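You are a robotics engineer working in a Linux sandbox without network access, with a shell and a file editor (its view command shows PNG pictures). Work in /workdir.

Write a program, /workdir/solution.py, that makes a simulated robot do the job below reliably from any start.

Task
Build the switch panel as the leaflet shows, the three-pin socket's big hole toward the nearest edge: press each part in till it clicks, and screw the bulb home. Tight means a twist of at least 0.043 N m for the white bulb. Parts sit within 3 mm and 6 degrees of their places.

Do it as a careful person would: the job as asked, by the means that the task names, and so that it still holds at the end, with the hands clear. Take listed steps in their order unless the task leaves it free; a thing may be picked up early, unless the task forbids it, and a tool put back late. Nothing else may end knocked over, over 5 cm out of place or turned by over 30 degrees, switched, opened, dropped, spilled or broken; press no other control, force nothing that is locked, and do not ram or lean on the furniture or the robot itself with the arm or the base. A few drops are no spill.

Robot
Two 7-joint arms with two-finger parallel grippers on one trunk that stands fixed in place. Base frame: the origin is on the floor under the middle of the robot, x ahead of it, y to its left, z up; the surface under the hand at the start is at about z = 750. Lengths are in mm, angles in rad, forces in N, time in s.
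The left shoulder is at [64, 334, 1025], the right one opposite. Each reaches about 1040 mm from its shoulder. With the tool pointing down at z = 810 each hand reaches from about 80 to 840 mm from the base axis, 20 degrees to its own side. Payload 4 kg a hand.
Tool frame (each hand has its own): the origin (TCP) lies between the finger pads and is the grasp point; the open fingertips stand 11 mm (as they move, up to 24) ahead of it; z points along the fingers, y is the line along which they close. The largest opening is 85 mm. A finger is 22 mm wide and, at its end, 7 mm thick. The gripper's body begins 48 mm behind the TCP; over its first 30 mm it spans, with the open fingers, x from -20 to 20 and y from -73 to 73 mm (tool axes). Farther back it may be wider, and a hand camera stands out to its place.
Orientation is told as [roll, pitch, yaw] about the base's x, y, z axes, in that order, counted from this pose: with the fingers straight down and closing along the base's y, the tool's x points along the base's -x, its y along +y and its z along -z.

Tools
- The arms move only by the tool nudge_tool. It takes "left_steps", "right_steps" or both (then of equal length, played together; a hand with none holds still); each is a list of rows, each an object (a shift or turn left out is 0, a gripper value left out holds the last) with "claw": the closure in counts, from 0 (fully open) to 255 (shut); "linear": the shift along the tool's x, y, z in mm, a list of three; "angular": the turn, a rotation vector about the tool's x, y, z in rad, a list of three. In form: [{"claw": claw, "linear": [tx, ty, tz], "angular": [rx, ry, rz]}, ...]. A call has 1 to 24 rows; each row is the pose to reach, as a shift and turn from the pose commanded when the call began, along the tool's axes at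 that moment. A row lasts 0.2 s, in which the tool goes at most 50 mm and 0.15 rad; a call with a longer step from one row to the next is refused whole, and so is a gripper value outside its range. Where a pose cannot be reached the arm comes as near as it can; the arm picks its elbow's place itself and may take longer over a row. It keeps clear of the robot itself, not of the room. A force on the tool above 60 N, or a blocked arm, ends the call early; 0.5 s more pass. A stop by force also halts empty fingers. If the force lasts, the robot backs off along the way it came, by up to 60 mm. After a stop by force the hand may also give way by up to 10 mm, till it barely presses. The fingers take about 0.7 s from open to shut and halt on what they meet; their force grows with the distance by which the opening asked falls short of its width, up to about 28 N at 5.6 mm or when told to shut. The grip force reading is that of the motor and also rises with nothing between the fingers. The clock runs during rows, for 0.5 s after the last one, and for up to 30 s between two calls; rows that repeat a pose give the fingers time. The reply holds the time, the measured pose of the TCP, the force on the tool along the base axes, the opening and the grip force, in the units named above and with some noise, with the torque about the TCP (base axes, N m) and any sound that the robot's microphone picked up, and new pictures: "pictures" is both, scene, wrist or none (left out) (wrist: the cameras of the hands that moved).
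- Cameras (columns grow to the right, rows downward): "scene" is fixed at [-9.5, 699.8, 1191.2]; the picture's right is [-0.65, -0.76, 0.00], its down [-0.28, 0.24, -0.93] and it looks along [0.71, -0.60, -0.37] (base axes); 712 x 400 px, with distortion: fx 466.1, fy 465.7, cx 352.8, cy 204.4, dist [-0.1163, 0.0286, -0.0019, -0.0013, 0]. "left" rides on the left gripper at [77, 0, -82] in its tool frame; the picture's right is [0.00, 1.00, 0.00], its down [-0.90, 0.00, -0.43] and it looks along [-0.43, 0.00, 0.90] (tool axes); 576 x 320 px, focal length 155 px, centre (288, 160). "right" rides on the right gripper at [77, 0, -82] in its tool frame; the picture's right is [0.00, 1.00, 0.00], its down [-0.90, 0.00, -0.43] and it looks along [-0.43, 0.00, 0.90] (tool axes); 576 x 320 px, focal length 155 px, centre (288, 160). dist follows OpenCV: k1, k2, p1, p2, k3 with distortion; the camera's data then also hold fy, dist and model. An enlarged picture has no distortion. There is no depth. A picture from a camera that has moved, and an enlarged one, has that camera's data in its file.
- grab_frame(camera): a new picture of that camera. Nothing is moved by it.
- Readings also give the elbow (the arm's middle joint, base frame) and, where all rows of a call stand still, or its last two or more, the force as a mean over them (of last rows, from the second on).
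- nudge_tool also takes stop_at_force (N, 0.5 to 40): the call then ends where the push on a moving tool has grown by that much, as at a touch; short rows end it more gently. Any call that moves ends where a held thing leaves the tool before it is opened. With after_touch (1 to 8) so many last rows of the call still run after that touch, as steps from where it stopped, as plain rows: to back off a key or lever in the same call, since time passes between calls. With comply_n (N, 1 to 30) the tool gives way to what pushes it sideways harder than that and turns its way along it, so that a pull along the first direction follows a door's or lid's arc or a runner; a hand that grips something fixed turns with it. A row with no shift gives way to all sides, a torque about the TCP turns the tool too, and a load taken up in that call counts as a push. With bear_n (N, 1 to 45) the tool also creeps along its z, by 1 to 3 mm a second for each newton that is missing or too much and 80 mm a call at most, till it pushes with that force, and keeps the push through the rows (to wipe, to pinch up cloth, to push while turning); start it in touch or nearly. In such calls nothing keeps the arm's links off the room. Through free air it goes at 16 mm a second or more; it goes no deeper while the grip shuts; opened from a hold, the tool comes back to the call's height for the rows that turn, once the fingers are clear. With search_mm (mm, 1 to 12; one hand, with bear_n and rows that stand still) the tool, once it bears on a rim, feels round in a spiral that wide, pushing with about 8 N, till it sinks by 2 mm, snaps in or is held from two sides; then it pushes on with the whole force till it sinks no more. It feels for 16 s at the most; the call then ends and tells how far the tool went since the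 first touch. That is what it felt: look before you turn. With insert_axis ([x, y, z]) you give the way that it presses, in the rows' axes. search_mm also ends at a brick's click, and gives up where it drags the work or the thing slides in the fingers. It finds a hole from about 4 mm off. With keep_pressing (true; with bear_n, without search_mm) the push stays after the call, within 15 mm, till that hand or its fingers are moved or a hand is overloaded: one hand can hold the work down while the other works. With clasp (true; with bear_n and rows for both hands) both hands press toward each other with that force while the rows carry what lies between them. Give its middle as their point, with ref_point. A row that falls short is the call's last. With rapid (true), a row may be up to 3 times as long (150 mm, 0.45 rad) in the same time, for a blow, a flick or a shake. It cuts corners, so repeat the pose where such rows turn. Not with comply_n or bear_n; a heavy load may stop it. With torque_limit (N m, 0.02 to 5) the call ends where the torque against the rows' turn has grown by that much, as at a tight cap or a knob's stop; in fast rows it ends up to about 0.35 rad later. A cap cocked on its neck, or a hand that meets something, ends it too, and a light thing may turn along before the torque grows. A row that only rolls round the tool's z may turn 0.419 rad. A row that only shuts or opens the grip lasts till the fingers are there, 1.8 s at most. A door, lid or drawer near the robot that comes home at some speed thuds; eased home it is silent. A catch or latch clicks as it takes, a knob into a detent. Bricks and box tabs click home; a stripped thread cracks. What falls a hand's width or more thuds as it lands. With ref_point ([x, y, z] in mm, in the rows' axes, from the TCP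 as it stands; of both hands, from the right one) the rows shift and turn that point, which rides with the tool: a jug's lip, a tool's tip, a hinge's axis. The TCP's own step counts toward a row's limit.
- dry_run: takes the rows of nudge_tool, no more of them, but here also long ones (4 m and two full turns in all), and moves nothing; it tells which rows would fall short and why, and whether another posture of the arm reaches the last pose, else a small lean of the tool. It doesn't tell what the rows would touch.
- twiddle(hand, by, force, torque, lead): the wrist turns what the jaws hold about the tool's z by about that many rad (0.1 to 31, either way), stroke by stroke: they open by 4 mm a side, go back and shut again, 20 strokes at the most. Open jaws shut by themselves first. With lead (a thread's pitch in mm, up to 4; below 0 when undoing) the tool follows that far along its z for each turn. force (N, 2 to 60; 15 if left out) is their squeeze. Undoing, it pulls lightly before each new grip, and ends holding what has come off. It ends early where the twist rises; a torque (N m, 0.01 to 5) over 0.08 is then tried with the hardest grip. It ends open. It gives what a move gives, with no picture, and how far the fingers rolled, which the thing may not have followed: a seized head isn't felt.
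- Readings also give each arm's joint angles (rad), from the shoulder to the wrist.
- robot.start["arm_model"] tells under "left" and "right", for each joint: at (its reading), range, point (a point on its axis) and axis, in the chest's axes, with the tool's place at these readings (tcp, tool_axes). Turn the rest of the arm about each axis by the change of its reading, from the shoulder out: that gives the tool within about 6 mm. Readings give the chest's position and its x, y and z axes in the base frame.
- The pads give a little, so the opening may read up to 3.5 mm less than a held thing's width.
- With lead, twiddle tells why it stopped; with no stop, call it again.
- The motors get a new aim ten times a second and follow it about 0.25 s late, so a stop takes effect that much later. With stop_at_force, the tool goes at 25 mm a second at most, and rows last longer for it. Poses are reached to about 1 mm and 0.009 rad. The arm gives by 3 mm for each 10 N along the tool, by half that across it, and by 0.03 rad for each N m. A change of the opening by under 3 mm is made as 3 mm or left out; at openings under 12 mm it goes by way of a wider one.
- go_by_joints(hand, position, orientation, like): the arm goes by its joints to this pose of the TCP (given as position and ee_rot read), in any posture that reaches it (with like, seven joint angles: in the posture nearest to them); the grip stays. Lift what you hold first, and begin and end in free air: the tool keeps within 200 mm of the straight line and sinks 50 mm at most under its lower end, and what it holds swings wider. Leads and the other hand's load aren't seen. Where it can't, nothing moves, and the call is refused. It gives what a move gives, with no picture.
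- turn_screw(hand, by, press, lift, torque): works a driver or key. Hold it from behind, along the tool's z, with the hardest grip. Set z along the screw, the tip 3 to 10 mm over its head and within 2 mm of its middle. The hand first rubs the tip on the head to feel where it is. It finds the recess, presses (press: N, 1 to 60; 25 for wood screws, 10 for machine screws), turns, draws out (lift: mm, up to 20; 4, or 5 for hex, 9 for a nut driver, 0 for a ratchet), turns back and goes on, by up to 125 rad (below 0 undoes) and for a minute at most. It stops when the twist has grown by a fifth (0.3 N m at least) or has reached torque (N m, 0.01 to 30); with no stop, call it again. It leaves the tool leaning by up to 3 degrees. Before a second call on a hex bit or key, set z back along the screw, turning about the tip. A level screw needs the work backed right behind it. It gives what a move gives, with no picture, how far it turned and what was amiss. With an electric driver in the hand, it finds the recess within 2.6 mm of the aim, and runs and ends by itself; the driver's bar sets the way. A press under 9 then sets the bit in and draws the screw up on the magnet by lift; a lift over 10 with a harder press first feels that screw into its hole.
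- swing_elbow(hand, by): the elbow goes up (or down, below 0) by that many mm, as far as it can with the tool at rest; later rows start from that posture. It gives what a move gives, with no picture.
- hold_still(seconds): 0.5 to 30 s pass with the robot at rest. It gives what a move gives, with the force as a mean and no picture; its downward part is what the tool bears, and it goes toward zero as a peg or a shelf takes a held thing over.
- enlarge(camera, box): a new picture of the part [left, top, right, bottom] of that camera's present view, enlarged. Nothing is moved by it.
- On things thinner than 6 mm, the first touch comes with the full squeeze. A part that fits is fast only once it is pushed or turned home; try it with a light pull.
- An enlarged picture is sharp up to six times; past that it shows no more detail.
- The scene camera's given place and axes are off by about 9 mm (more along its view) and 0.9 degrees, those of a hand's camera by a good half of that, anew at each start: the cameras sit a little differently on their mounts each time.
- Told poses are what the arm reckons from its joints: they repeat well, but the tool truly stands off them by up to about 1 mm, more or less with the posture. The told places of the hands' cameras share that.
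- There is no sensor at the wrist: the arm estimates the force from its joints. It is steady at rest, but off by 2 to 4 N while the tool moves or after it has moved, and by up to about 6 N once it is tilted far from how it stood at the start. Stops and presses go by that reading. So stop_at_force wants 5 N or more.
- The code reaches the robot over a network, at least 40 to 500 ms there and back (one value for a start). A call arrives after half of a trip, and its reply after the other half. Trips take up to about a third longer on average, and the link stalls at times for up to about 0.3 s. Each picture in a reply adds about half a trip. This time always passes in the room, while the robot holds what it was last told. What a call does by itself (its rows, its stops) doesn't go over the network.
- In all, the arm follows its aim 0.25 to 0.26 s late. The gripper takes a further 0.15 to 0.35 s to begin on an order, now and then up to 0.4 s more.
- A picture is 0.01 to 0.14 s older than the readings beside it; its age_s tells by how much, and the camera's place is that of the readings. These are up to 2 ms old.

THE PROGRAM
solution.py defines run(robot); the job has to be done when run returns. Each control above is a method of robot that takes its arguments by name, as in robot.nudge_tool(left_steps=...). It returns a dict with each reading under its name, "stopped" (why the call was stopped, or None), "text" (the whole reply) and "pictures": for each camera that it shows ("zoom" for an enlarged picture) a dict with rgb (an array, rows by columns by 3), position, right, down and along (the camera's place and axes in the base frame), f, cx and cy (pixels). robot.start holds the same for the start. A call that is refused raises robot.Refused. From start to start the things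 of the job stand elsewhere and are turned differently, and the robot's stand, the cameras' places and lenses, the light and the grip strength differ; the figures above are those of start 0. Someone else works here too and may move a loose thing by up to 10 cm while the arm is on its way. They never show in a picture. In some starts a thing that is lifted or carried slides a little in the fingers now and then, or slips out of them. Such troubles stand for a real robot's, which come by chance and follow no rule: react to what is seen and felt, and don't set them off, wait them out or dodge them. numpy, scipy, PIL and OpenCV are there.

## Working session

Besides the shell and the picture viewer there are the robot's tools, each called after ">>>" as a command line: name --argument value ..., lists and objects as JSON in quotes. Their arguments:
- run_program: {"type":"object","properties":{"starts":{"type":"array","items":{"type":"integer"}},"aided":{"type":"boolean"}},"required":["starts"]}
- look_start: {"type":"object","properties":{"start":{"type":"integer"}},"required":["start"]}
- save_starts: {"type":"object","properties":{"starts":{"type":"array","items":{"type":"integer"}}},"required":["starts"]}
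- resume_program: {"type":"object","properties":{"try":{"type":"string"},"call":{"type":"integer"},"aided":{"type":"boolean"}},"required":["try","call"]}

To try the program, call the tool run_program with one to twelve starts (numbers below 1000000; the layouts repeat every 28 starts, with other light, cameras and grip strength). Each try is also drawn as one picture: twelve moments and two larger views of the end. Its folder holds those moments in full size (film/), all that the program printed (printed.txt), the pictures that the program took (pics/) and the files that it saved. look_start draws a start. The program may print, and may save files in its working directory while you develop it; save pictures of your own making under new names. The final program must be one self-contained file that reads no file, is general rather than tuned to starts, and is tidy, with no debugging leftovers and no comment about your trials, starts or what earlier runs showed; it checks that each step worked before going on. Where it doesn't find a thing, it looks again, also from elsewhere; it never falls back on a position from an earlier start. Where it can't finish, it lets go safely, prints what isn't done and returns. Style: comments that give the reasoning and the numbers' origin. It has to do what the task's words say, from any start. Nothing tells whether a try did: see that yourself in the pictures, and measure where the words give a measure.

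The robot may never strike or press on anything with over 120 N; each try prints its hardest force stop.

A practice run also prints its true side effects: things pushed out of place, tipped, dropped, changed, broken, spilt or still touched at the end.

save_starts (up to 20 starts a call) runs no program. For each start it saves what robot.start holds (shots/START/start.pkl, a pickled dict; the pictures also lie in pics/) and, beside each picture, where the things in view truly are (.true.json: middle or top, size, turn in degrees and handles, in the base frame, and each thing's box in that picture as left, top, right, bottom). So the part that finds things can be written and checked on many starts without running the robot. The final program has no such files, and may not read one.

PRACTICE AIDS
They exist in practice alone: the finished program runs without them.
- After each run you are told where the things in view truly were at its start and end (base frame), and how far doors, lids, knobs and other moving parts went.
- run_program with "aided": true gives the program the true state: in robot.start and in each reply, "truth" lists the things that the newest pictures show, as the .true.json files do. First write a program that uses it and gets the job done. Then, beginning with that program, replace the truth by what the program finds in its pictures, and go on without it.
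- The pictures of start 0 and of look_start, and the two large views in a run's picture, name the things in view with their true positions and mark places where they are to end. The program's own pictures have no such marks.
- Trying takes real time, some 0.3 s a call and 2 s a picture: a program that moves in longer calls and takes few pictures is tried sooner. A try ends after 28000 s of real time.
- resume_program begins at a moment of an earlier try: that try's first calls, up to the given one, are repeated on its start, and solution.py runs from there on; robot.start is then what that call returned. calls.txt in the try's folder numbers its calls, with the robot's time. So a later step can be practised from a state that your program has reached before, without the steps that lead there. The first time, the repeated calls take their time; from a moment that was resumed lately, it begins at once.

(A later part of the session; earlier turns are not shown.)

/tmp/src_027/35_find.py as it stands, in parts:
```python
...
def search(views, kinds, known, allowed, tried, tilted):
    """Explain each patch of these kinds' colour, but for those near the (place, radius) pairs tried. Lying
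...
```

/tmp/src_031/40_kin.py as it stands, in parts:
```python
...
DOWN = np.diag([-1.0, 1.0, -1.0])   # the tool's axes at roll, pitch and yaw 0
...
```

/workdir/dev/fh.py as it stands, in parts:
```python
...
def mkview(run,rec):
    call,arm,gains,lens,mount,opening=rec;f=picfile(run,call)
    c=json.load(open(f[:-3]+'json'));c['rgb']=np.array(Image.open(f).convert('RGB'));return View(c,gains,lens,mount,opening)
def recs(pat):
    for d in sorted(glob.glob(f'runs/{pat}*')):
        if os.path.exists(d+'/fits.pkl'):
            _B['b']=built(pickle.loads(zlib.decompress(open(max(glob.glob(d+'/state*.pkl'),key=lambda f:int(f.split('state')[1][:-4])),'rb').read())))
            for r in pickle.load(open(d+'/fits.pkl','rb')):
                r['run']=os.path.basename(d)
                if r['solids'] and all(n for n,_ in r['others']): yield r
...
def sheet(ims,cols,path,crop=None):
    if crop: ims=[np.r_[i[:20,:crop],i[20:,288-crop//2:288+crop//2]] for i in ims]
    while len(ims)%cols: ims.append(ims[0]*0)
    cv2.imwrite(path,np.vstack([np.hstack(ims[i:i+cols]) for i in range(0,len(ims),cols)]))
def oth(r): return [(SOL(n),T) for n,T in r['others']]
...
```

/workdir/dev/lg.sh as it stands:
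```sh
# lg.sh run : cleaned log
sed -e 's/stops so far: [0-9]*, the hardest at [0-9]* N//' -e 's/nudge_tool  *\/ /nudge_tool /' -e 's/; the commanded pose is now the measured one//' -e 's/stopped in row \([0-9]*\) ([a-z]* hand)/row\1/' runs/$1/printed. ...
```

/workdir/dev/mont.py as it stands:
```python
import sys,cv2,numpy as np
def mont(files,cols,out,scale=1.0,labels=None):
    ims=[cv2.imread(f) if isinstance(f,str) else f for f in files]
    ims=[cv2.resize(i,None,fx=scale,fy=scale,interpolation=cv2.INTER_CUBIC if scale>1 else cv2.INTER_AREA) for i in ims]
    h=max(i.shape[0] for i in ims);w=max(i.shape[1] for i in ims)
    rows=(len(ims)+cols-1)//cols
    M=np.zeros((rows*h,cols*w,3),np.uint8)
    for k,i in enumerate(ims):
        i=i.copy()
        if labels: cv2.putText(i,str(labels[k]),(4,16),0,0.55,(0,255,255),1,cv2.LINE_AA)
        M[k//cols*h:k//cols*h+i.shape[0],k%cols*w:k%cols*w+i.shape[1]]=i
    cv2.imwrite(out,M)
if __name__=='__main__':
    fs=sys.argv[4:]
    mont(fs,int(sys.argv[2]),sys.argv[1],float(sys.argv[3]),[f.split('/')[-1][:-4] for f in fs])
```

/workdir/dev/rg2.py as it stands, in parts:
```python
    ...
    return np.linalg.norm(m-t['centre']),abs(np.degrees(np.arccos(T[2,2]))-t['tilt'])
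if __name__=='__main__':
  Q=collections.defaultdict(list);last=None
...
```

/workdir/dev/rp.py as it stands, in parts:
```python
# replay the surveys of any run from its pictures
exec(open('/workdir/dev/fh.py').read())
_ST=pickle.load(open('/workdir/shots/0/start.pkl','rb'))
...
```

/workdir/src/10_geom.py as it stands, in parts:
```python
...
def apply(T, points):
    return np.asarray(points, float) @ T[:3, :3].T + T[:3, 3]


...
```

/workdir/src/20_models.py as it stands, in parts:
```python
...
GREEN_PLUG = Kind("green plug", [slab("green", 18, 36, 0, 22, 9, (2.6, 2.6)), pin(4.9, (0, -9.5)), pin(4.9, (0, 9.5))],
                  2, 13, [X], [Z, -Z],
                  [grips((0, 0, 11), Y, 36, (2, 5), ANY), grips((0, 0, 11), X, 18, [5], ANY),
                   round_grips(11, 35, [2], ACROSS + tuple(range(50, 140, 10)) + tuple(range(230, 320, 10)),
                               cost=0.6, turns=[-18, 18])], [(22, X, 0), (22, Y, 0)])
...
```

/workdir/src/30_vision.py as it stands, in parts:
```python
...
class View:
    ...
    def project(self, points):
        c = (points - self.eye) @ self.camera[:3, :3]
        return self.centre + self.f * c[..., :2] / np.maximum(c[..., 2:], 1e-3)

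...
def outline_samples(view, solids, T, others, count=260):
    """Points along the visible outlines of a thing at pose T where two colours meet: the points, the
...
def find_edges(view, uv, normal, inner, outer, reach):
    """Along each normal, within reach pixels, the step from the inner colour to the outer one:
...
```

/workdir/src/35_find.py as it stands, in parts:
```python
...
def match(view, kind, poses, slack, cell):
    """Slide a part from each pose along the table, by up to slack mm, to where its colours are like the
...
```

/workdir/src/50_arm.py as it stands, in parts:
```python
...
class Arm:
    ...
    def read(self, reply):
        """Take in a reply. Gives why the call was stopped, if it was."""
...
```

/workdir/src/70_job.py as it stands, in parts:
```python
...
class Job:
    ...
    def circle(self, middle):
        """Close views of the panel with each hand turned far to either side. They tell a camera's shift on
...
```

```bash
cd /workdir && cat src/20_models.py | sed -n 60,229p
```

```text
    reach some depths past the centre. No finger may go under the part's level floor."""
    closing = np.array(closing, float)
    for lean, depth, side in product(np.radians(leans), depths, (1, -1)):
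        along = apply(turn(closing * lean), -X if closing[2] else -Z)
        axes = np.array([np.cross(side * closing, along), side * closing, along]).T
        if centre[2] + depth * along[2] - PAD * abs(axes[2, 0]) >= floor:
            yield Grip(pose(centre + along * (depth - tip(width)), axes), np.array(centre, float), width,
                       cost + 0.08 * (max(depths) - depth))


def round_grips(z, width, depths, leans, floor=-np.inf, cost=0.0, turns=range(0, 180, 15)):
    """The grips across a round part at its level z, closing at some turns (degrees) from its y."""
    for a in np.radians(turns):
        yield from grips((0, 0, z), (-np.sin(a), np.cos(a), 0), width, depths, leans, floor, cost)


def fingertips(level, direction, opening, cost=0.0):
    """Ways to put the fingertips on a face at some level, side by side along a direction. A leaning finger
    presses with its corner, so that is what goes over the face's middle."""
    for grip in grips((0, 0, level), direction, opening, [0], range(-50, 51, 10), cost=cost):
        yield grip._replace(pose=shifted(grip.pose, np.sign(round(grip.pose[2, 0], 3)) * PAD * grip.pose[:3, 0]))


def resting(solids, up):
    """The pose of a part on a top at level 0, with this direction of it upward."""
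    axis = np.cross(up, Z) if up[0] or up[1] else Y
    T = turn(unit(axis) * angle_between(np.array(up, float), Z))
    points = apply(T, np.concatenate([solid.points for solid in solids]))
    return shifted(T, -np.r_[(points.min(0) + points.max(0))[:2] / 2, points[:, 2].min()])


def seats(kind, seat):
    """The poses in which a part looks the same as in one of them, and so fits the same seat."""
    return [seat @ turn(Z * 2 * np.pi * k / kind.turns) for k in range(kind.turns)]


def lies_as(rests, T):
    """Whether a part at this pose has the same side up as in one of some rests, to within 5 degrees."""
    return any(angle_between(T[2, :3], rest[2, :3]) < 0.08 for rest in rests)


def tipped(kind, T):
    """The other poses that a part on the table comes to rest in by tipping less than 0.6 rad."""
    if apply(T, kind.points)[:, 2].min() < TABLE + 8:
        for rest in kind.rests:
            alike = min(seats(kind, T), key=lambda U: angle_between(U[2, :3], rest[2, :3]))
            up = alike[:3, :3] @ rest[2, :3]
            if 0.08 < angle_between(up, Z) < 0.6:
                lying = turn(unit(np.cross(up, Z)) * angle_between(up, Z)) @ alike
                lying = shifted(lying, apply(T, kind.middle) - apply(lying, kind.middle))
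                yield shifted(lying, (TABLE - apply(lying, kind.points)[:, 2].min()) * Z)


class Kind:
    """A kind of part. Its origin is the middle of the face that it is seated on, with z out of the panel
    and y along its length. It looks the same after 1 / turns of a turn (24 stands for round), and goes depth
    mm into its place. holds are its grips.
    It can be set down with one of the directions steady upward, and may also have fallen on one of other.
    presses are (level, direction, opening) for the fingertips that push it home, the best first: side by
    side across the way in which it tips most easily."""

    def __init__(self, name, solids, turns, depth, steady, other, holds, presses):
        self.name, self.solids, self.turns, self.depth = name, solids, turns, depth
        self.colour = solids[0].colour
        self.points = np.concatenate([solid.points for solid in solids])
        self.middle = (self.points.min(0) + self.points.max(0)) / 2
        self.steady = [resting(solids, up) for up in steady]
        self.rests = self.steady + [resting(solids, up) for up in other]
        self.grips = list(chain(*holds))
        self.presses = [grip for rank, press in enumerate(presses) for grip in fingertips(*press, cost=0.6 * rank)]


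# Leans of a grip, in degrees: all round, from the part's front, and from either of two opposite sides.
ANY, FROM_ABOVE = range(0, 360, 10), range(-40, 41, 10)
ACROSS = (*FROM_ABOVE, *range(140, 221, 10))


def module(name, colour, width, body, fittings, turns=2, top=8.0):
    """A plate 57 mm long with two screws, on a dark body that snaps into the panel. On its side it rests
    on the plate's edge and the body's, which are 14 mm apart."""
    solids = [slab(colour, width, 57, 0, 8, 2.7, (0.8, 0.8)), slab("dark", *body, -16, 0, 1, (2, 0)),
              *(spot("dark", 4.5, 8.2, (0, y)) for y in (-23.5, 23.5)), *fittings]
    side, end = (1, 0, (width - body[0]) / 28), (0, 1, (57 - body[1]) / 28)
    # It is held by its plate or, if it lies on its face, by its body.
    holds = [grips((0, 0, 4), Y, 57, (1, 3.2, 6), ANY), grips((0, 0, 4), X, width, (1, 3.2, 6), ANY, cost=0.1),
             grips((0, 0, -9), Y, body[1], [0], range(130, 231, 10), cost=0.8)]
    presses = [(8, Y, 36), (top, X, 0) if width < 45 else (8, X, 24)]
    if width < 45:
        holds.append(grips((0, 0, top / 2 - 8), Z, top + 16, [3], ACROSS, cost=0.6))
    ends = [end] if turns == 2 else [end, (0, -1, end[2]), (-1, 0, side[2])]
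    return Kind(name, solids, turns, 16, [Z, side], [-Z, *ends], holds, presses)


def pin(diameter, at):
    """A plug's pin: 13 mm long, with a round end."""
    return lathe("brass", [(-13, 0.3 * diameter), (-13 + 0.15 * diameter, 0.72 * diameter),
                           (-13 + diameter / 2, diameter), (0, diameter)], at)


def black_body():
    """The black plug's rounded triangle, from half of its outline low down and high up."""
    low = np.array([(7, 20), (17, -2), (17, -13), (15, -18)])
    high = np.array([(8, 20), (18, -2), (18, -13), (13, -18)])
    bevel = np.array([(0.7, 1), (1, 0.2), (1, -0.4), (0.4, -1)])
    halves = {0: low - 1.2 * bevel, 1.2: low, 18.5: high, 21: high - 2.5 * bevel}
    return Solid(np.concatenate([ring(np.r_[half, half * (-1, 1)], z) for z, half in halves.items()]), "dark")


SMALL_PINS, BIG_PIN = ((-9.5, -8), (9.5, -8)), (0, 11)
SWITCH = module("white switch", "white", 24, (18.5, 35.4), [slab("white", 14, 25, 8, 13.8)], top=13.5)
LAMP = module("red indicator", "red", 24, (18.5, 35.4), [slab("red", 16, 27, 8, 13, 2, (0, 1))], top=13)
TWO_PIN = module("two-pin socket", "beige", 24, (18.5, 35.4), [spot("dark", 5.7, 8, (0, y)) for y in (-9.5, 9.5)])
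THREE_PIN = module("three-pin socket", "beige", 40, (33.8, 39.8),
                   [spot("dark", 7.6, 8, BIG_PIN), *(spot("dark", 5.6, 8, at) for at in SMALL_PINS)], turns=1)
REGULATOR = module("fan regulator", "grey", 48, (39.7, 39.7), [rod("steel", 5.6, 8, 19, (0, 1))])
FUSE = Kind("fuse", [slab("white", 24, 60, 0, 9, 3, (1.6, 1.6)), slab("white", 16.5, 38, 9, 23, 4.4, (1.7, 1.7)),
                     *(slab("brass", 15, 4.3, -11, 0, 0, (1.4, 0), (0, y)) for y in (-20, 20))],
            2, 11, [Z, X], [-Z, (1, 0, -0.27)],
            [grips((0, 0, 4.5), Y, 60, (3.5, 6), ANY), grips((0, 0, 17), X, 16.5, (2, 5), FROM_ABOVE, 10, 0.2),
             grips((0, 0, 11.5), Z, 23, [3], ACROSS, cost=0.8)], [(23, X, 0), (23, Y, 0)])
HOLDER = Kind("batten holder", [rod("brown", 53.5, 0, 8.8, (0.4, 0.4)), slab("dark", 29, 29, -12, 0, 1, (1.5, 0)),
                                rod("brown", 37.8, 8.8, 32, (0, 1)), spot("dark", 26.7, 30.2, through=4.5)],
              4, 12, [Z], [-Z, (1, 0, -0.35), (1, 0, 1)],
              [round_grips(21, 37.8, (3, 8), FROM_ABOVE, 10),
               round_grips(4.4, 53.5, [5], range(50, 311, 20), cost=0.5)], [(32, X, 25), (32, Y, 25)])
KNOB = Kind("blue knob", [rod("blue", 28, 0, 17, (0.3, 2.3)), spot("dark", 6.5, -0.05)], 24, 9, [Z, X], [-Z],
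            [round_grips(8, 28, [3], FROM_ABOVE), round_grips(8, 28, (0, 3), range(50, 311, 10), turns=[0, 90])],
            [(17, X, 0), (17, Y, 0)])
GREEN_PLUG = Kind("green plug", [slab("green", 18, 36, 0, 22, 9, (2.6, 2.6)), pin(4.9, (0, -9.5)), pin(4.9, (0, 9.5))],
                  2, 13, [X], [Z, -Z],
                  [grips((0, 0, 11), Y, 36, (2, 5), ANY), grips((0, 0, 11), X, 18, [5], ANY),
                   round_grips(11, 35, [2], ACROSS + tuple(range(50, 140, 10)) + tuple(range(230, 320, 10)),
                               cost=0.6, turns=[-18, 18])], [(22, X, 0), (22, Y, 0)])
BLACK_PLUG = Kind("black plug",
                  [black_body(), spot("white", 5, 21.2), pin(7, BIG_PIN), *(pin(4.9, at) for at in SMALL_PINS)],
                  1, 13, [Z, Y], [-Z, X, -X, (0.91, -0.41, 0), (-0.91, -0.41, 0)],
                  [grips((0, 1, 11), Y, 38, (1.5, 5), ANY), grips((0, -5, 11), X, 36, (1.5, 5), ANY, cost=0.1)],
                  [(21, X, 0), (21, Y, 0)])
BALL, BULB_MIDDLE = 45.0, 51.0   # the bulb's width, and from the tip of its cap to the middle of its ball
PITCH, THREAD = 3.6, 7.2         # from where it rests on the holder's thread, it goes down by two turns
BULB = Kind("bulb", [lathe("white", [(20.7, 25.7)] + [(BULB_MIDDLE + 22.5 * np.sin(a), 45 * np.cos(a))
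                                                      for a in np.radians(np.arange(-30, 90, 10))]),
                     lathe("steel", [(0, 14), (3, 25.6), (20.7, 25.6)])],
            24, 11.3, [(1, 0, 0.21)], [],
            # Up to 20 degrees askew, the pads still touch the ball rather than the neck.
            [round_grips(BULB_MIDDLE, BALL, [9], ANY), grips((0, 0, 12), Y, 25.6, [5], range(50, 140, 10), cost=1.0),
             *(grips((0, 0, BULB_MIDDLE), (0, np.cos(a), np.sin(a)), BALL, [9], ANY, cost=0.6)
               for a in (-0.35, 0.35))], [])

# The leaflet's steps in their order: each part with its place in the panel's frame, whose origin is the
# middle of the top. The big hole of the three-pin socket is its +y, toward the near long edge.
UPPER_ROW, LOWER_ROW = 42, -46
STEPS = [[(FUSE, (x, UPPER_ROW, 13)) for x in (-146, -104, -62)],
         [(THREE_PIN, (-10, UPPER_ROW, 0))],
         [(HOLDER, (126, UPPER_ROW, 0)), (REGULATOR, (52, UPPER_ROW, 0))],
         [(SWITCH, (x, LOWER_ROW, 0)) for x in range(-145, 56, 40)],
         [(TWO_PIN, (140, LOWER_ROW, 0)), (LAMP, (95, LOWER_ROW, 0))],
         [(KNOB, (52, UPPER_ROW, 9))],
         [(GREEN_PLUG, (140, LOWER_ROW, 8)), (BLACK_PLUG, (-10, UPPER_ROW, 8))],
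         [(BULB, (126, UPPER_ROW, 20.7))]]
CUT_OUTS = {SWITCH: (19.4, 36.2), LAMP: (19.4, 36.2), TWO_PIN: (19.4, 36.2), THREE_PIN: (34.6, 40.6),
            REGULATOR: (40.5, 40.5), HOLDER: (30, 30)}
# The olive board is 7 mm thick, but its sides are in shade and look like the box.
PANEL = [slab("olive", 340, 180, -0.2, 0, 1), slab("brown", 340, 180, -PANEL_HEIGHT, -0.2, 1),
         *(cut_out(*CUT_OUTS[kind], 0, at[:2]) for kind, at in chain(*STEPS) if kind in CUT_OUTS),
         # The fuses' bases, each with two slots.
         *(slab("white", 27.8, 65.8, 0, 13, 3, (0, 1), at[:2]) for _, at in STEPS[0]),
         *(slab("dark", 16.1, 5.2, 13, 13.05, at=(at[0], at[1] + y), mark=True)
           for _, at in STEPS[0] for y in (-20, 20))]
```

```bash
cd /workdir && cat > dev/gp.py <<'E'
import sys,glob,re
name=sys.argv[1]
for pat in sys.argv[2:]:
  for d in sorted(glob.glob('runs/%s_*'%pat)):
    L=open(d+'/printed.txt').read().split('\n');cur=None
    for l in L+['  t=0 #0 end']:
        if re.match(r'  t=\d+ #',l) or 'SURVEY' in l:
            if cur: print(cur)
            cur=None
            m=re.match(r'  t=\d+ #\d+ '+name+r' (\w)\w+ \[.* ([\d.]+) *\] (\S+ > \S+) \(.*\) w (\d+) short ([\d.]+)',l)
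            if m: cur='%s %s z%s %s w%s s%s |'%(d[5:].replace('start',''),m[1],m[2][:3],m[3],m[4],m[5])
        elif cur:
            m=re.search(r'see_held q ([\d.]+)',l)
            if m: cur+=' '+m[1][1:]
            m=re.search(r'line #\d+ 14 z \S+ err \[(.*?)\]',l)
            if m: cur+=' DOWN(%s)'%m[1].split()[2]
            m=re.search(r'first touch: (\[.*?\])',l)
            if m: cur+=' S'+m[1].replace(' ','')
            if 'WIGGLE' in l: cur+=' W'
            if re.search('heard.*(click|snap)',l): cur+=' CLICK'
            if 'pressed' in l: cur+=' P'
            if 'Looking again' in l: cur+=' !!'+l[25:60]
E
python3 dev/gp.py 'green plug' 026 027 029 033 036
```

```text
027_26 l z759 40v > 50 w36 s0.0 | .74 .80 DOWN(4.8) S[-2.6,3.7,-4.8] CLICK P
027_27 r z763 0 > 0 w36 s0.0 | .31 .36 .28 .48 .26 .77 DOWN(3.5) S[0.8,0.3,-4.2] CLICK
027_32 r z758 40v > 50 w36 s0.0 | .69 .69 DOWN(2.2) S[-1.3,2.9,-1.7] CLICK P
027_41 r z759 40v > 50 w36 s0.0 | .68 .66 DOWN(2.4) S[-1.1,2.1,-3.1] CLICK
027_42 r z759 39v > 50 w36 s0.0 | .69 .70 DOWN(2.1) S[-0.7,2.0,-2.2] CLICK P
027_44 l z759 40v > 50 w36 s0.0 | .59 .61 .43 .73 DOWN(11.2) S[-1.9,0.3,-7.3] CLICK
027_48 r z759 39v > 50 w36 s0.0 | .54 .59 .71 DOWN(3.2) S[-1.1,-8.4,-9.3] P P !!plug isn't in its place
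027_48 l z759 40v > 49 w36 s0.0 | .62 .85 DOWN(5.6) S[-2.1,3.5,-1.6] .57 .93 DOWN(5.1) S[-1.5,2.1,-2.2] CLICK
027_49 r z759 40v > 50 w36 s0.0 | .67 .67 DOWN(1.5) CLICK
027_51 r z759 40v > 49 w36 s0.0 | .68 .69 DOWN(3.9) S[-0.8,2.0,-4.3] CLICK
029_55 r z772 1 > 0 w36 s0.0 | .76 .77 DOWN(2.3) S[1.0,0.1,-2.9] CLICK
029_57 l z759 40v > 50 w36 s0.0 | .70 .69 DOWN(4.3) S[0.4,0.1,-4.1] CLICK
029_61 r z759 39v > 49 w36 s0.0 | .73 .74 DOWN(1.8) S[-1.0,2.9,-2.4] CLICK P
029_62 r z759 40v > 49 w36 s0.0 | .66 .68 DOWN(1.5) S[-2.1,-1.4,-1.7] CLICK P
029_68 r z759 40v > 50 w36 s0.0 | .80 .76 DOWN(2.9) S[-1.4,1.5,-2.6] CLICK P
029_71 l z759 39v > 50 w36 s0.0 | .76 .86 DOWN(5.1) S[-2.2,1.8,-4.3] CLICK
029_72 l z759 40v > 49 w36 s0.0 | .44 .44 .45 .33 .50 .31 .48 .37 DOWN(1.4) CLICK
029_75 r z758 39v > 50 w36 s0.0 | .61 .59 DOWN(2.) S[-1.0,1.1,-2.1] CLICK
029_76 r z759 39v > 50 w36 s0.0 | .68 .71 DOWN(3.3) S[-0.9,2.0,-4.6] CLICK
029_77 r z759 40v > 50 w36 s0.0 | .76 .77 DOWN(2.9) S[-1.8,2.5,-1.8] CLICK
033_116 r z759 40v > 49 w36 s0.0 | .75 .78 DOWN(2.2) S[0.4,1.2,-2.4] CLICK
033_119 l z759 40v > 50 w36 s0.0 | .72 .75 DOWN(2.4) S[-2.7,1.8,-1.7] CLICK P
033_120 l z759 40v > 50 w36 s0.0 | .62 .63 DOWN(3.2) S[0.1,0.1,-4.4] CLICK
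033_121 r z759 39v > 49 w36 s0.0 | .61 .66 DOWN(1.9) S[-1.4,-0.7,-2.2] CLICK
036_123 r z759 40v > 50 w36 s0.0 | .39 .48 .41 .54 .39 .47 .60 .37 DOWN(4.3) S[4.8,1.7,-1.6] CLICK W
036_131 r z758 39v > 50 w36 s0.0 | .67 .70 DOWN(2.6) S[-1.4,0.7,-2.6] CLICK
036_132 l z759 39v > 50 w36 s0.0 | .61 .61 DOWN(4.6) S[-1.8,1.9,-5.0] CLICK
036_133 r z759 40v > 50 w36 s0.0 | .45 .47 .40 .58 .39 .54 .67 .42 DOWN(10.7) S[-0.8,4.2,-3.7] .58 .78 DOWN(4.9) S[-1.3,-1.9,-0.5] CLICK
036_134 r z759 39v > 50 w36 s0.0 | .52 .57 .67 DOWN(5.) S[0.3,-10.1,-9.8] .55 .56 .71 DOWN(0.1) P P !!plug isn't in its place
036_134 l z759 40v > 49 w36 s0.0 | .72 .70 DOWN(2.7) S[-1.0,0.8,-2.8] CLICK
036_135 r z759 40 > 49v w36 s0.0 | !!plug isn't where it was seen
036_135 r z759 39v > 49 w36 s0.0 | .72 .70 DOWN(2.) S[-1.5,-1.2,-1.6] CLICK
036_136 r z759 39v > 50 w36 s0.0 | .62 .65 DOWN(2.3) S[-1.3,1.3,-3.3] CLICK
036_137 r z759 39v > 50 w36 s0.0 | .72 .75 DOWN(4.1) S[1.4,-0.8,-4.7] CLICK
036_138 l z759 40v > 50 w36 s0.0 | .73 .72 DOWN(3.9) S[0.5,-1.1,-3.7] CLICK
036_139 r z772 0 > 0 w36 s0.0 | .89 .90 DOWN(10.) S[3.8,-0.3,-5.5] W P P !!plug isn't in its place
036_139 l z759 40v > 50 w36 s0.0 | .72 .78 DOWN(2.2) S[2.2,1.1,-2.6] CLICK
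```

```bash
cd /workdir && R=runs/036_start134; S=runs/036_start139; python3 dev/mont.py view/m.png 3 0.9 $R/f123.jpg $R/f124.jpg $R/f126.jpg $R/f128.jpg $R/f130.jpg $R/f132.jpg $S/f133.jpg $S/f134.jpg $S/f137.jpg runs/036_start133/$(sh dev/lg.sh 036_start133 | grep -E "see_held q 0.67" | tail -1 | sed 's/ *fit\([0-9]*\).*/f\1.jpg/'); sh dev/lg.sh 036_start133 | awk '/t=.*green plug.*8\)/{f=1} f{print} /black plug/{if(f)exit}' | head -30
```

```text
  t=1078 #558 green plug right [ 494.6 -355.6  759. ] 40v > 50 (140, -46, 8) w 36 short 0.0 cost 1.4  slack 16
    fit161 see_part q 0.85 [ 494.4 -356.4  759.3] [-0.2 -0.8  0.3 -0.   0.   0.2] 
    line #563 9 z 775.8 err [0.  0.1 0.3] 0.2 deg F [2.2 3.1 2.8] w 52.9
    fit162 see_held q 0.45 [ 553.6 -128.8  848.5] [-0.1  0.4  0.2 -0.1 -0.  -0. ] 
    fit163 see_held q 0.47 [ 553.7 -129.   849.1] [ 0.1  0.2  0.8 -0.1 -0.   0. ] 
    fit164 see_held q 0.40 [ 553.3 -126.5  844.8] [-0.4 -1.1 -0.2  3.7 -0.1 -0. ] 
    fit165 see_held q 0.58 [ 554.1 -128.6  851.8] [ 0.5 -2.6 -0.3  4.   0.2  0. ] 
    fit166 see_held q 0.39 [ 553.4 -129.   845.6] [-0.3  3.5  1.2 -3.9 -0.1 -0.1] 
    fit167 see_held q 0.54 [ 554.1 -130.3  852.1] [ 0.4  2.8  0.6 -1.2  0.1  0. ] 
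    fit168 see_held q 0.67 [ 554.  -124.   851.5] [ 0.4 -0.3 -1.6  3.1  0.2  0.1] 
    fit169 see_held q 0.42 [ 553.6 -132.4  846.4] [-0.2  3.4  1.4 -3.5 -0.1 -0.1] 
    fit170 see_panel q 0.86 [597.2  11.  792. ] [ 0.1 -1.2 -0.  -0.  -0.  -0.1] E [1.2 0.  0.5] -0
    line #571  z 838.8 err [ 0.3 -0.5  0.6] 0.2 deg F [0.2 2.3 8. ] w 36.1
    line #572  z 838.7 err [ 0.3 -0.1  0.5] 0.5 deg F [2.1 1.8 7.3] w 36.1
      #573 nudge_tool row5: force
    line #573 14 z 837.9 err [ 0.4  0.2 10.7] 0.2 deg F [1.6 3.8 3.4] w 36.1
      #574 nudge_tool the right tool went since the first touch: [-0.8, 4.2, -3.7] / row10: it sank and bears again, or is held from two sides
    bear #574 10 ['search_mm'] z 834.2 d [-0.9  3.9 -3.7] 1.2 deg F [1.6 2.9 2.9] w 36.1
    fit171 see_held q 0.58 [ 552.6 -123.9  847.7] [ 0.2  0.1  0.1 -0.   0.1 -0.1] 
    fit172 see_held q 0.78 [ 552.7 -126.3  849.1] [ 0.4 -2.2  1.5 -6.8  0.  -0.1] 
    fit173 see_panel q 0.85 [597.4  11.1 792. ] [ 0.1  0.1  0.  -0.  -0.   0. ] E [1.4 0.1 0.6] -0
    line #579  z 834.7 err [ 0.  -0.4 -0.3] 0.5 deg F [1.8 3.3 3.6] w 36.1
    line #580 14 z 828.9 err [0.2 0.7 4.9] 0.3 deg F [ 1.6  1.9 13.8] w 36.1
      #581 nudge_tool the right tool went since the first touch: [-1.3, -1.9, -0.5] / row10: it sank and bears again, or is held from two sides
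    bear #581 10 ['search_mm'] z 828.5 d [-1.5 -1.9 -0.4] 1.1 deg F [2.8 3.5 4.7] w 36.1
      #582 nudge_tool heard: snap
    bear #582 20 ['comply_n'] z 822.7 d [ 1.2 -0.5 -5.8] 1.4 deg F [ 1.4  1.2 17.5] w 36.1
  t=1132 #584 black plug right [ 453.2 -154.7  761.7] 10 > 9 (-10, 42, 8) w 38 short 0.0 cost 0.0  slack 16
```

View /workdir/view/m.png

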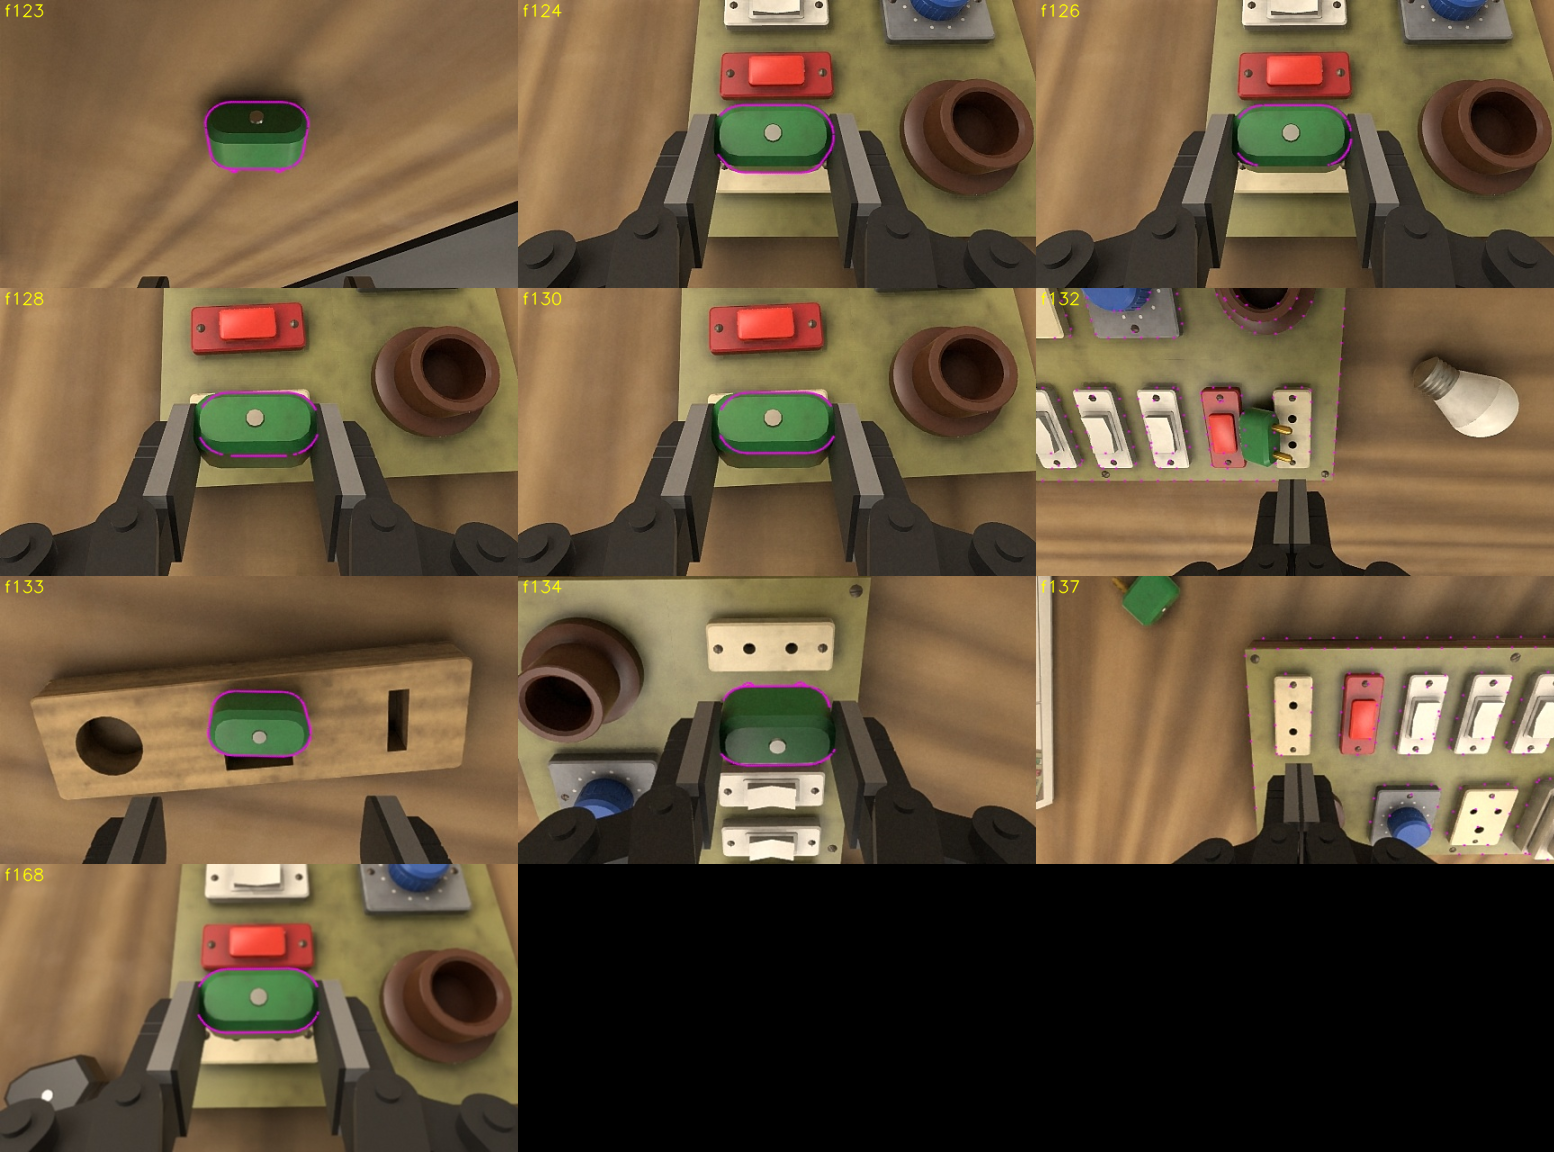

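```bash
cd /workdir && cat dev/fh.py; sed -n 1,58p src/20_models.py; cat src/25_colours.py | tail -32
```

```text
exec(open('/workdir/dev/lib.py').read())
from PIL import Image
import os,collections
KIT=[k for st in STEPS for k,_ in st]
KINDS={k.name:k for k in KIT}
def built(st): return PANEL+([Solid(*s) for s in st['built']] if 'built' in st else [s.moved(T) for k,T in st['seated'] for s in KINDS[k].solids])
_B={}
def SOL(n): return PANEL if n=='panel' else _B['b'][:n[1]] if isinstance(n,tuple) else KINDS[n].solids
_pm={}
def picfile(run,call):
    if run not in _pm:
        cs=[int(l.split()[0]) for l in open(f'runs/{run}/calls.txt') if 'enlarge' in l]
        fs=sorted(glob.glob(f'runs/{run}/pics/*_zoom.png'),key=lambda f:int(os.path.basename(f).split('_')[0]));_pm[run]=dict(zip(cs,fs))
    return _pm[run][call]
def mkview(run,rec):
    call,arm,gains,lens,mount,opening=rec;f=picfile(run,call)
    c=json.load(open(f[:-3]+'json'));c['rgb']=np.array(Image.open(f).convert('RGB'));return View(c,gains,lens,mount,opening)
def recs(pat):
    for d in sorted(glob.glob(f'runs/{pat}*')):
        if os.path.exists(d+'/fits.pkl'):
            _B['b']=built(pickle.loads(zlib.decompress(open(max(glob.glob(d+'/state*.pkl'),key=lambda f:int(f.split('state')[1][:-4])),'rb').read())))
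            for r in pickle.load(open(d+'/fits.pkl','rb')):
                r['run']=os.path.basename(d)
                if r['solids'] and all(n for n,_ in r['others']): yield r
def ov(view,solids,T,others,text=''):
    im=np.clip(view.rgb,0,255).astype('u1')[...,::-1].copy();s=outline_samples(view,solids,T,list(others),300)
    if s is not None:
        for u in view.project(s[0]): cv2.circle(im,(int(u[0]*16-8),int(u[1]*16-8)),9,(255,0,255),-1,cv2.LINE_AA,4)
    cv2.putText(im,text,(4,16),0,.5,(0,255,255),1);return im
def sheet(ims,cols,path,crop=None):
    if crop: ims=[np.r_[i[:20,:crop],i[20:,288-crop//2:288+crop//2]] for i in ims]
    while len(ims)%cols: ims.append(ims[0]*0)
    cv2.imwrite(path,np.vstack([np.hstack(ims[i:i+cols]) for i in range(0,len(ims),cols)]))
def oth(r): return [(SOL(n),T) for n,T in r['others']]
import zlib
def state(run,call): return pickle.loads(zlib.decompress(open(f'runs/{run}/state{call:03d}.pkl','rb').read()))
def surveys(run): return [int(m) for m in re.findall(r'SURVEY #(\d+)',open(f'runs/{run}/printed.txt').read())]
def survey_views(run,call):
    st=state(run,call);picfile(run,min(int(l.split()[0]) for l in open(f'runs/{run}/calls.txt') if 'enlarge' in l))
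    cs=[c for c in sorted(_pm[run]) if c<=call][-28:];V=[]
    for i,c in enumerate(cs):
        left=i<12 or i>=26
        lens,f,size,mount,gains=st['arms'][0 if left else 1]
        V.append(mkview(run,(c,None,gains,lens,mount,85)))
    fixed=[(built(st),st['panel'])]
    top=np.unpackbits(st['top'])[:GROUND[...,0].size].reshape(GROUND.shape[:2])>0
    return st,V,[v for i,v in enumerate(V) if i%3 or i>=24],fixed,top
def crops(views,place,span,path,items=(),n=6):
    vs=sorted([v for v in views if v.shows(place[None])[0]],key=lambda v:v.pixel(place)/max(unit(v.eye-place)[2],.1)**2)[:n];ims=[]
    for v in vs:
        s=320/(span/v.pixel(place));u=v.project(place)
        M=np.array([[s,0,160-s*(u[0]-.5)],[0,s,160-s*(u[1]-.5)]]);im=cv2.warpAffine(np.clip(v.rgb,0,255).astype('u1')[...,::-1],M,(320,320),flags=cv2.INTER_CUBIC)
        for sol,T,o in items:
            q=outline_samples(v,sol,T,o,200)
            if q is not None:
                for p in (v.project(q[0])-u)*s+160: cv2.circle(im,(int(p[0]),int(p[1])),1,(255,0,255),-1)
        ims.append(im)
    while len(ims)<n: ims.append(np.zeros((320,320,3),"u1"))
    if path: cv2.imwrite(path,np.hstack(ims))
    return ims
def redo(run,call,earlier=False):
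    st,V,C,fixed,top=survey_views(run,call);wood,top=find_table(V);leaf=find_leaflets(wood,top,st['panel']);allowed=~grown(~top,30)&~grown(leaf>0,8)&(np.abs(GROUND[...,1])<640)
    E=[]
    if earlier:
        prev=max(c for c in (int(f[-7:-4]) for f in glob.glob(f'runs/{run}/state???.pkl')) if c<call)
        E=[Part(KINDS[k],T) for k,T,_,_ in state(run,prev)['loose']]
    t=time.time();F=find_parts(C,[KINDS[k] for k,_ in st['todo']],fixed,allowed,E,lambda p:(print('  closer',p.round()),C)[1])
    return st,C,fixed,F,time.time()-t

# ----------------------------------------------------------------------------------------------
# The kit and the gripper. All sizes were measured in the hand cameras' pictures.
# ----------------------------------------------------------------------------------------------

PAD = 11.0            # half a finger's width, as the task tells it
TABLE = 750.0         # the level of the table's top, as the task tells it
PANEL_HEIGHT = 42.0   # from the table to the panel's top

# The tool's pose in the part's frame, the point between the pads, the opening there, and the planner's cost.
Grip = namedtuple("Grip", "pose centre width cost askew", defaults=[False])


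def tip(opening):
    """How far the fingertips stand ahead of the TCP: on links 57.5 mm long they swing from 11 to 24 mm."""
    return np.sqrt(57.5 ** 2 - (opening / 2 - 5.7) ** 2) - 33


def claw(opening):
    """The closure in counts that gives this opening."""
    return int(np.interp(opening, [0, 85], [255, 0]))


def gripper_boxes(opening):
    """Boxes (low corner, high corner) round the hand's front and round its back, in the tool's frame."""
    half, t = opening / 2, tip(opening)
    finger = [((-PAD, half, t - 38), (PAD, half + 7.5, t)), ((-PAD, half, t - 45), (PAD, half + 14, t - 8))]
    links = [((-15, half, t - 62), (15, half + 34, t - 44)), ((-20, 15, -100), (20, 75, -52))]
    finger, links = ([box for low, high in boxes for box in (
        (low, high), ((low[0], -high[1], low[2]), (high[0], -low[1], high[2])))] for boxes in (finger, links))
    palm, wrist = ((-20, -40, -100), (20, 40, -48)), ((-38, -38, -340), (38, 38, -97))
    camera = ((62, -15, -122), (92, 15, -85))
    fittings = [camera, ((-58, -15, -128), (-36, 15, -83)), ((35, -46, -176), (79, 46, -137))]
    return np.array(finger + links + [palm], float), np.array([wrist] + fittings, float)


def box_points(low, high, spacing):
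    """Points on a box's faces."""
    ticks = [np.linspace(a, b, 1 + int(np.ceil((b - a) / spacing))) for a, b in zip(low, high)]
    grid = np.stack(np.meshgrid(*ticks), -1)
    return grid[np.any((grid == low) | (grid == high), axis=-1)]


@lru_cache(None)
def gripper_points(opening):
    """Points on the front of the hand, close together, and on its back, farther apart."""
    return [np.concatenate([box_points(*box, spacing) for box in boxes]).astype(np.float32)
            for boxes, spacing in zip(gripper_boxes(opening), (13, 27))]


@lru_cache(None)
def gripper_solids(opening):
    """The parts of the hand that its own camera sees: fingers, links and palm."""
    return [Solid(box_points(low - 0.5, high + 0.5, 200), "dark") for low, high in gripper_boxes(opening)[0]]


def grips(centre, closing, width, depths, leans, floor=-np.inf, cost=0.0):
    """Ways to hold a part at centre with the fingers closing along one direction: the tool leans about
WOOD, OLIVE = (136, 106, 72), (148, 135, 81)
# The mean and the spread of each colour's tones, lit and in shade, measured in pictures that were
# balanced to give the table the colour WOOD. The spreads are widened for other cameras and light.
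PALETTE = [("wood", (0.245, -0.345, 4.68), (0.025, 0.04, 0.2)), ("wood", (0.23, -0.31, 4.25), (0.03, 0.05, 0.3)),
           ("olive", (0.088, -0.46, 4.85), (0.022, 0.045, 0.2)), ("olive", (0.068, -0.335, 5.08), (0.016, 0.048, 0.14)),
           ("white", (0.07, -0.115, 5.32), (0.025, 0.035, 0.16)), ("white", (0.105, -0.16, 4.9), (0.03, 0.04, 0.2)),
           ("white", (0.125, -0.195, 4.52), (0.03, 0.035, 0.2)),
           ("beige", (0.105, -0.24, 5.33), (0.02, 0.035, 0.14)), ("beige", (0.135, -0.285, 4.98), (0.019, 0.036, 0.19)),
           ("grey", (0.055, -0.07, 4.92), (0.022, 0.025, 0.14)), ("grey", (0.06, -0.085, 4.65), (0.025, 0.028, 0.18)),
           ("steel", (0.11, -0.17, 4.75), (0.05, 0.07, 0.3)),
           ("dark", (0.07, -0.08, 4.45), (0.022, 0.024, 0.15)), ("dark", (0.105, -0.12, 4.0), (0.03, 0.035, 0.2)),
           ("dark", (0.19, -0.26, 3.5), (0.06, 0.08, 0.25)), ("dark", (0.5, -0.28, 2.7), (0.14, 0.12, 0.3)),
           ("dark", (0.14, -0.135, 4.47), (0.022, 0.025, 0.15)),
           ("brown", (0.46, -0.41, 3.75), (0.06, 0.07, 0.25)), ("brown", (0.36, -0.25, 4.2), (0.06, 0.06, 0.22)),
           ("red", (1.1, -0.12, 3.95), (0.2, 0.12, 0.3)), ("green", (-0.6, -0.57, 4.7), (0.16, 0.1, 0.3)),
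           ("blue", (-0.3, 0.46, 4.45), (0.12, 0.12, 0.3)), ("brass", (0.32, -0.85, 4.6), (0.08, 0.2, 0.35))]
# Shade and the light that the table throws back make the pale colours alike, and the dark ones.
FAMILIES = [("white", "beige", "grey", "steel"), ("dark", "brown"), ("red",), ("green",), ("blue",), ("brass",)]


def likenesses():
    """How far a pixel taken for one colour (columns) counts as another (rows)."""
    shares = {pair: 0.7 for family in FAMILIES for pair in product(family, repeat=2)}
    # Beige and grey are the farthest apart of their family; black plastic with a sheen looks like grey in shade.
    shares.update({("beige", "grey"): 0.35, ("grey", "beige"): 0.35,
                   ("dark", "grey"): 0.6, ("dark", "steel"): 0.45, ("grey", "dark"): 0.45})
    return np.array([[1 if a == b else shares.get((a, b), 0) for b in COLOURS] for a in COLOURS], np.float32)


ALIKE = likenesses()
```

```bash
cd /workdir && export OMP_NUM_THREADS=1 OPENBLAS_NUM_THREADS=1 && cat > dev/gq.py <<'E'
exec(open('/workdir/dev/fh.py').read())
def firsts(pats,name):
    for pat in pats:
        last=None
        for r in recs(pat):
            if r['who']=='see_held' and r['solids']==name and r['a'][0][0]==1: yield r
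def diag(v,solids,T,others,text):
    pts,n,inner,outer=outline_samples(v,solids,T,others);uv=v.project(pts);off,sure=find_edges(v,uv,n,inner,outer,4)
    c=v.project(apply(T,(0,0,11.)));s=2.6
    M=np.array([[s,0,190-s*(c[0]-.5)],[0,s,130-s*(c[1]-.5)]]);im=cv2.warpAffine(np.clip(v.rgb*1.3,0,255).astype('u1')[...,::-1],M,(380,260),flags=cv2.INTER_CUBIC)
    for p,o,su in zip((uv-c)*s+(190,130),off,sure):
        col=(0,255,255) if su<=.12 else (255,255,255) if abs(o)<1.5 else (0,0,255) if o>0 else (255,0,0)
        cv2.circle(im,(int(p[0]),int(p[1])),1,col,-1)
    cv2.putText(im,text,(4,16),0,.5,(0,255,255),1);return im
if __name__=='__main__':
    ims=[]
    for r in firsts(['036'],'green plug'):
        v=mkview(r['run'],r['views'][0]);ims.append(diag(v,GREEN_PLUG.solids,r['T1'],oth(r),'%s %d %.2f'%(r['run'][-3:],r['n'],r['q'])))
    sheet(ims[:16],4,'view/m.png')
E
python3 dev/gq.py
```

```text
(no output)
```

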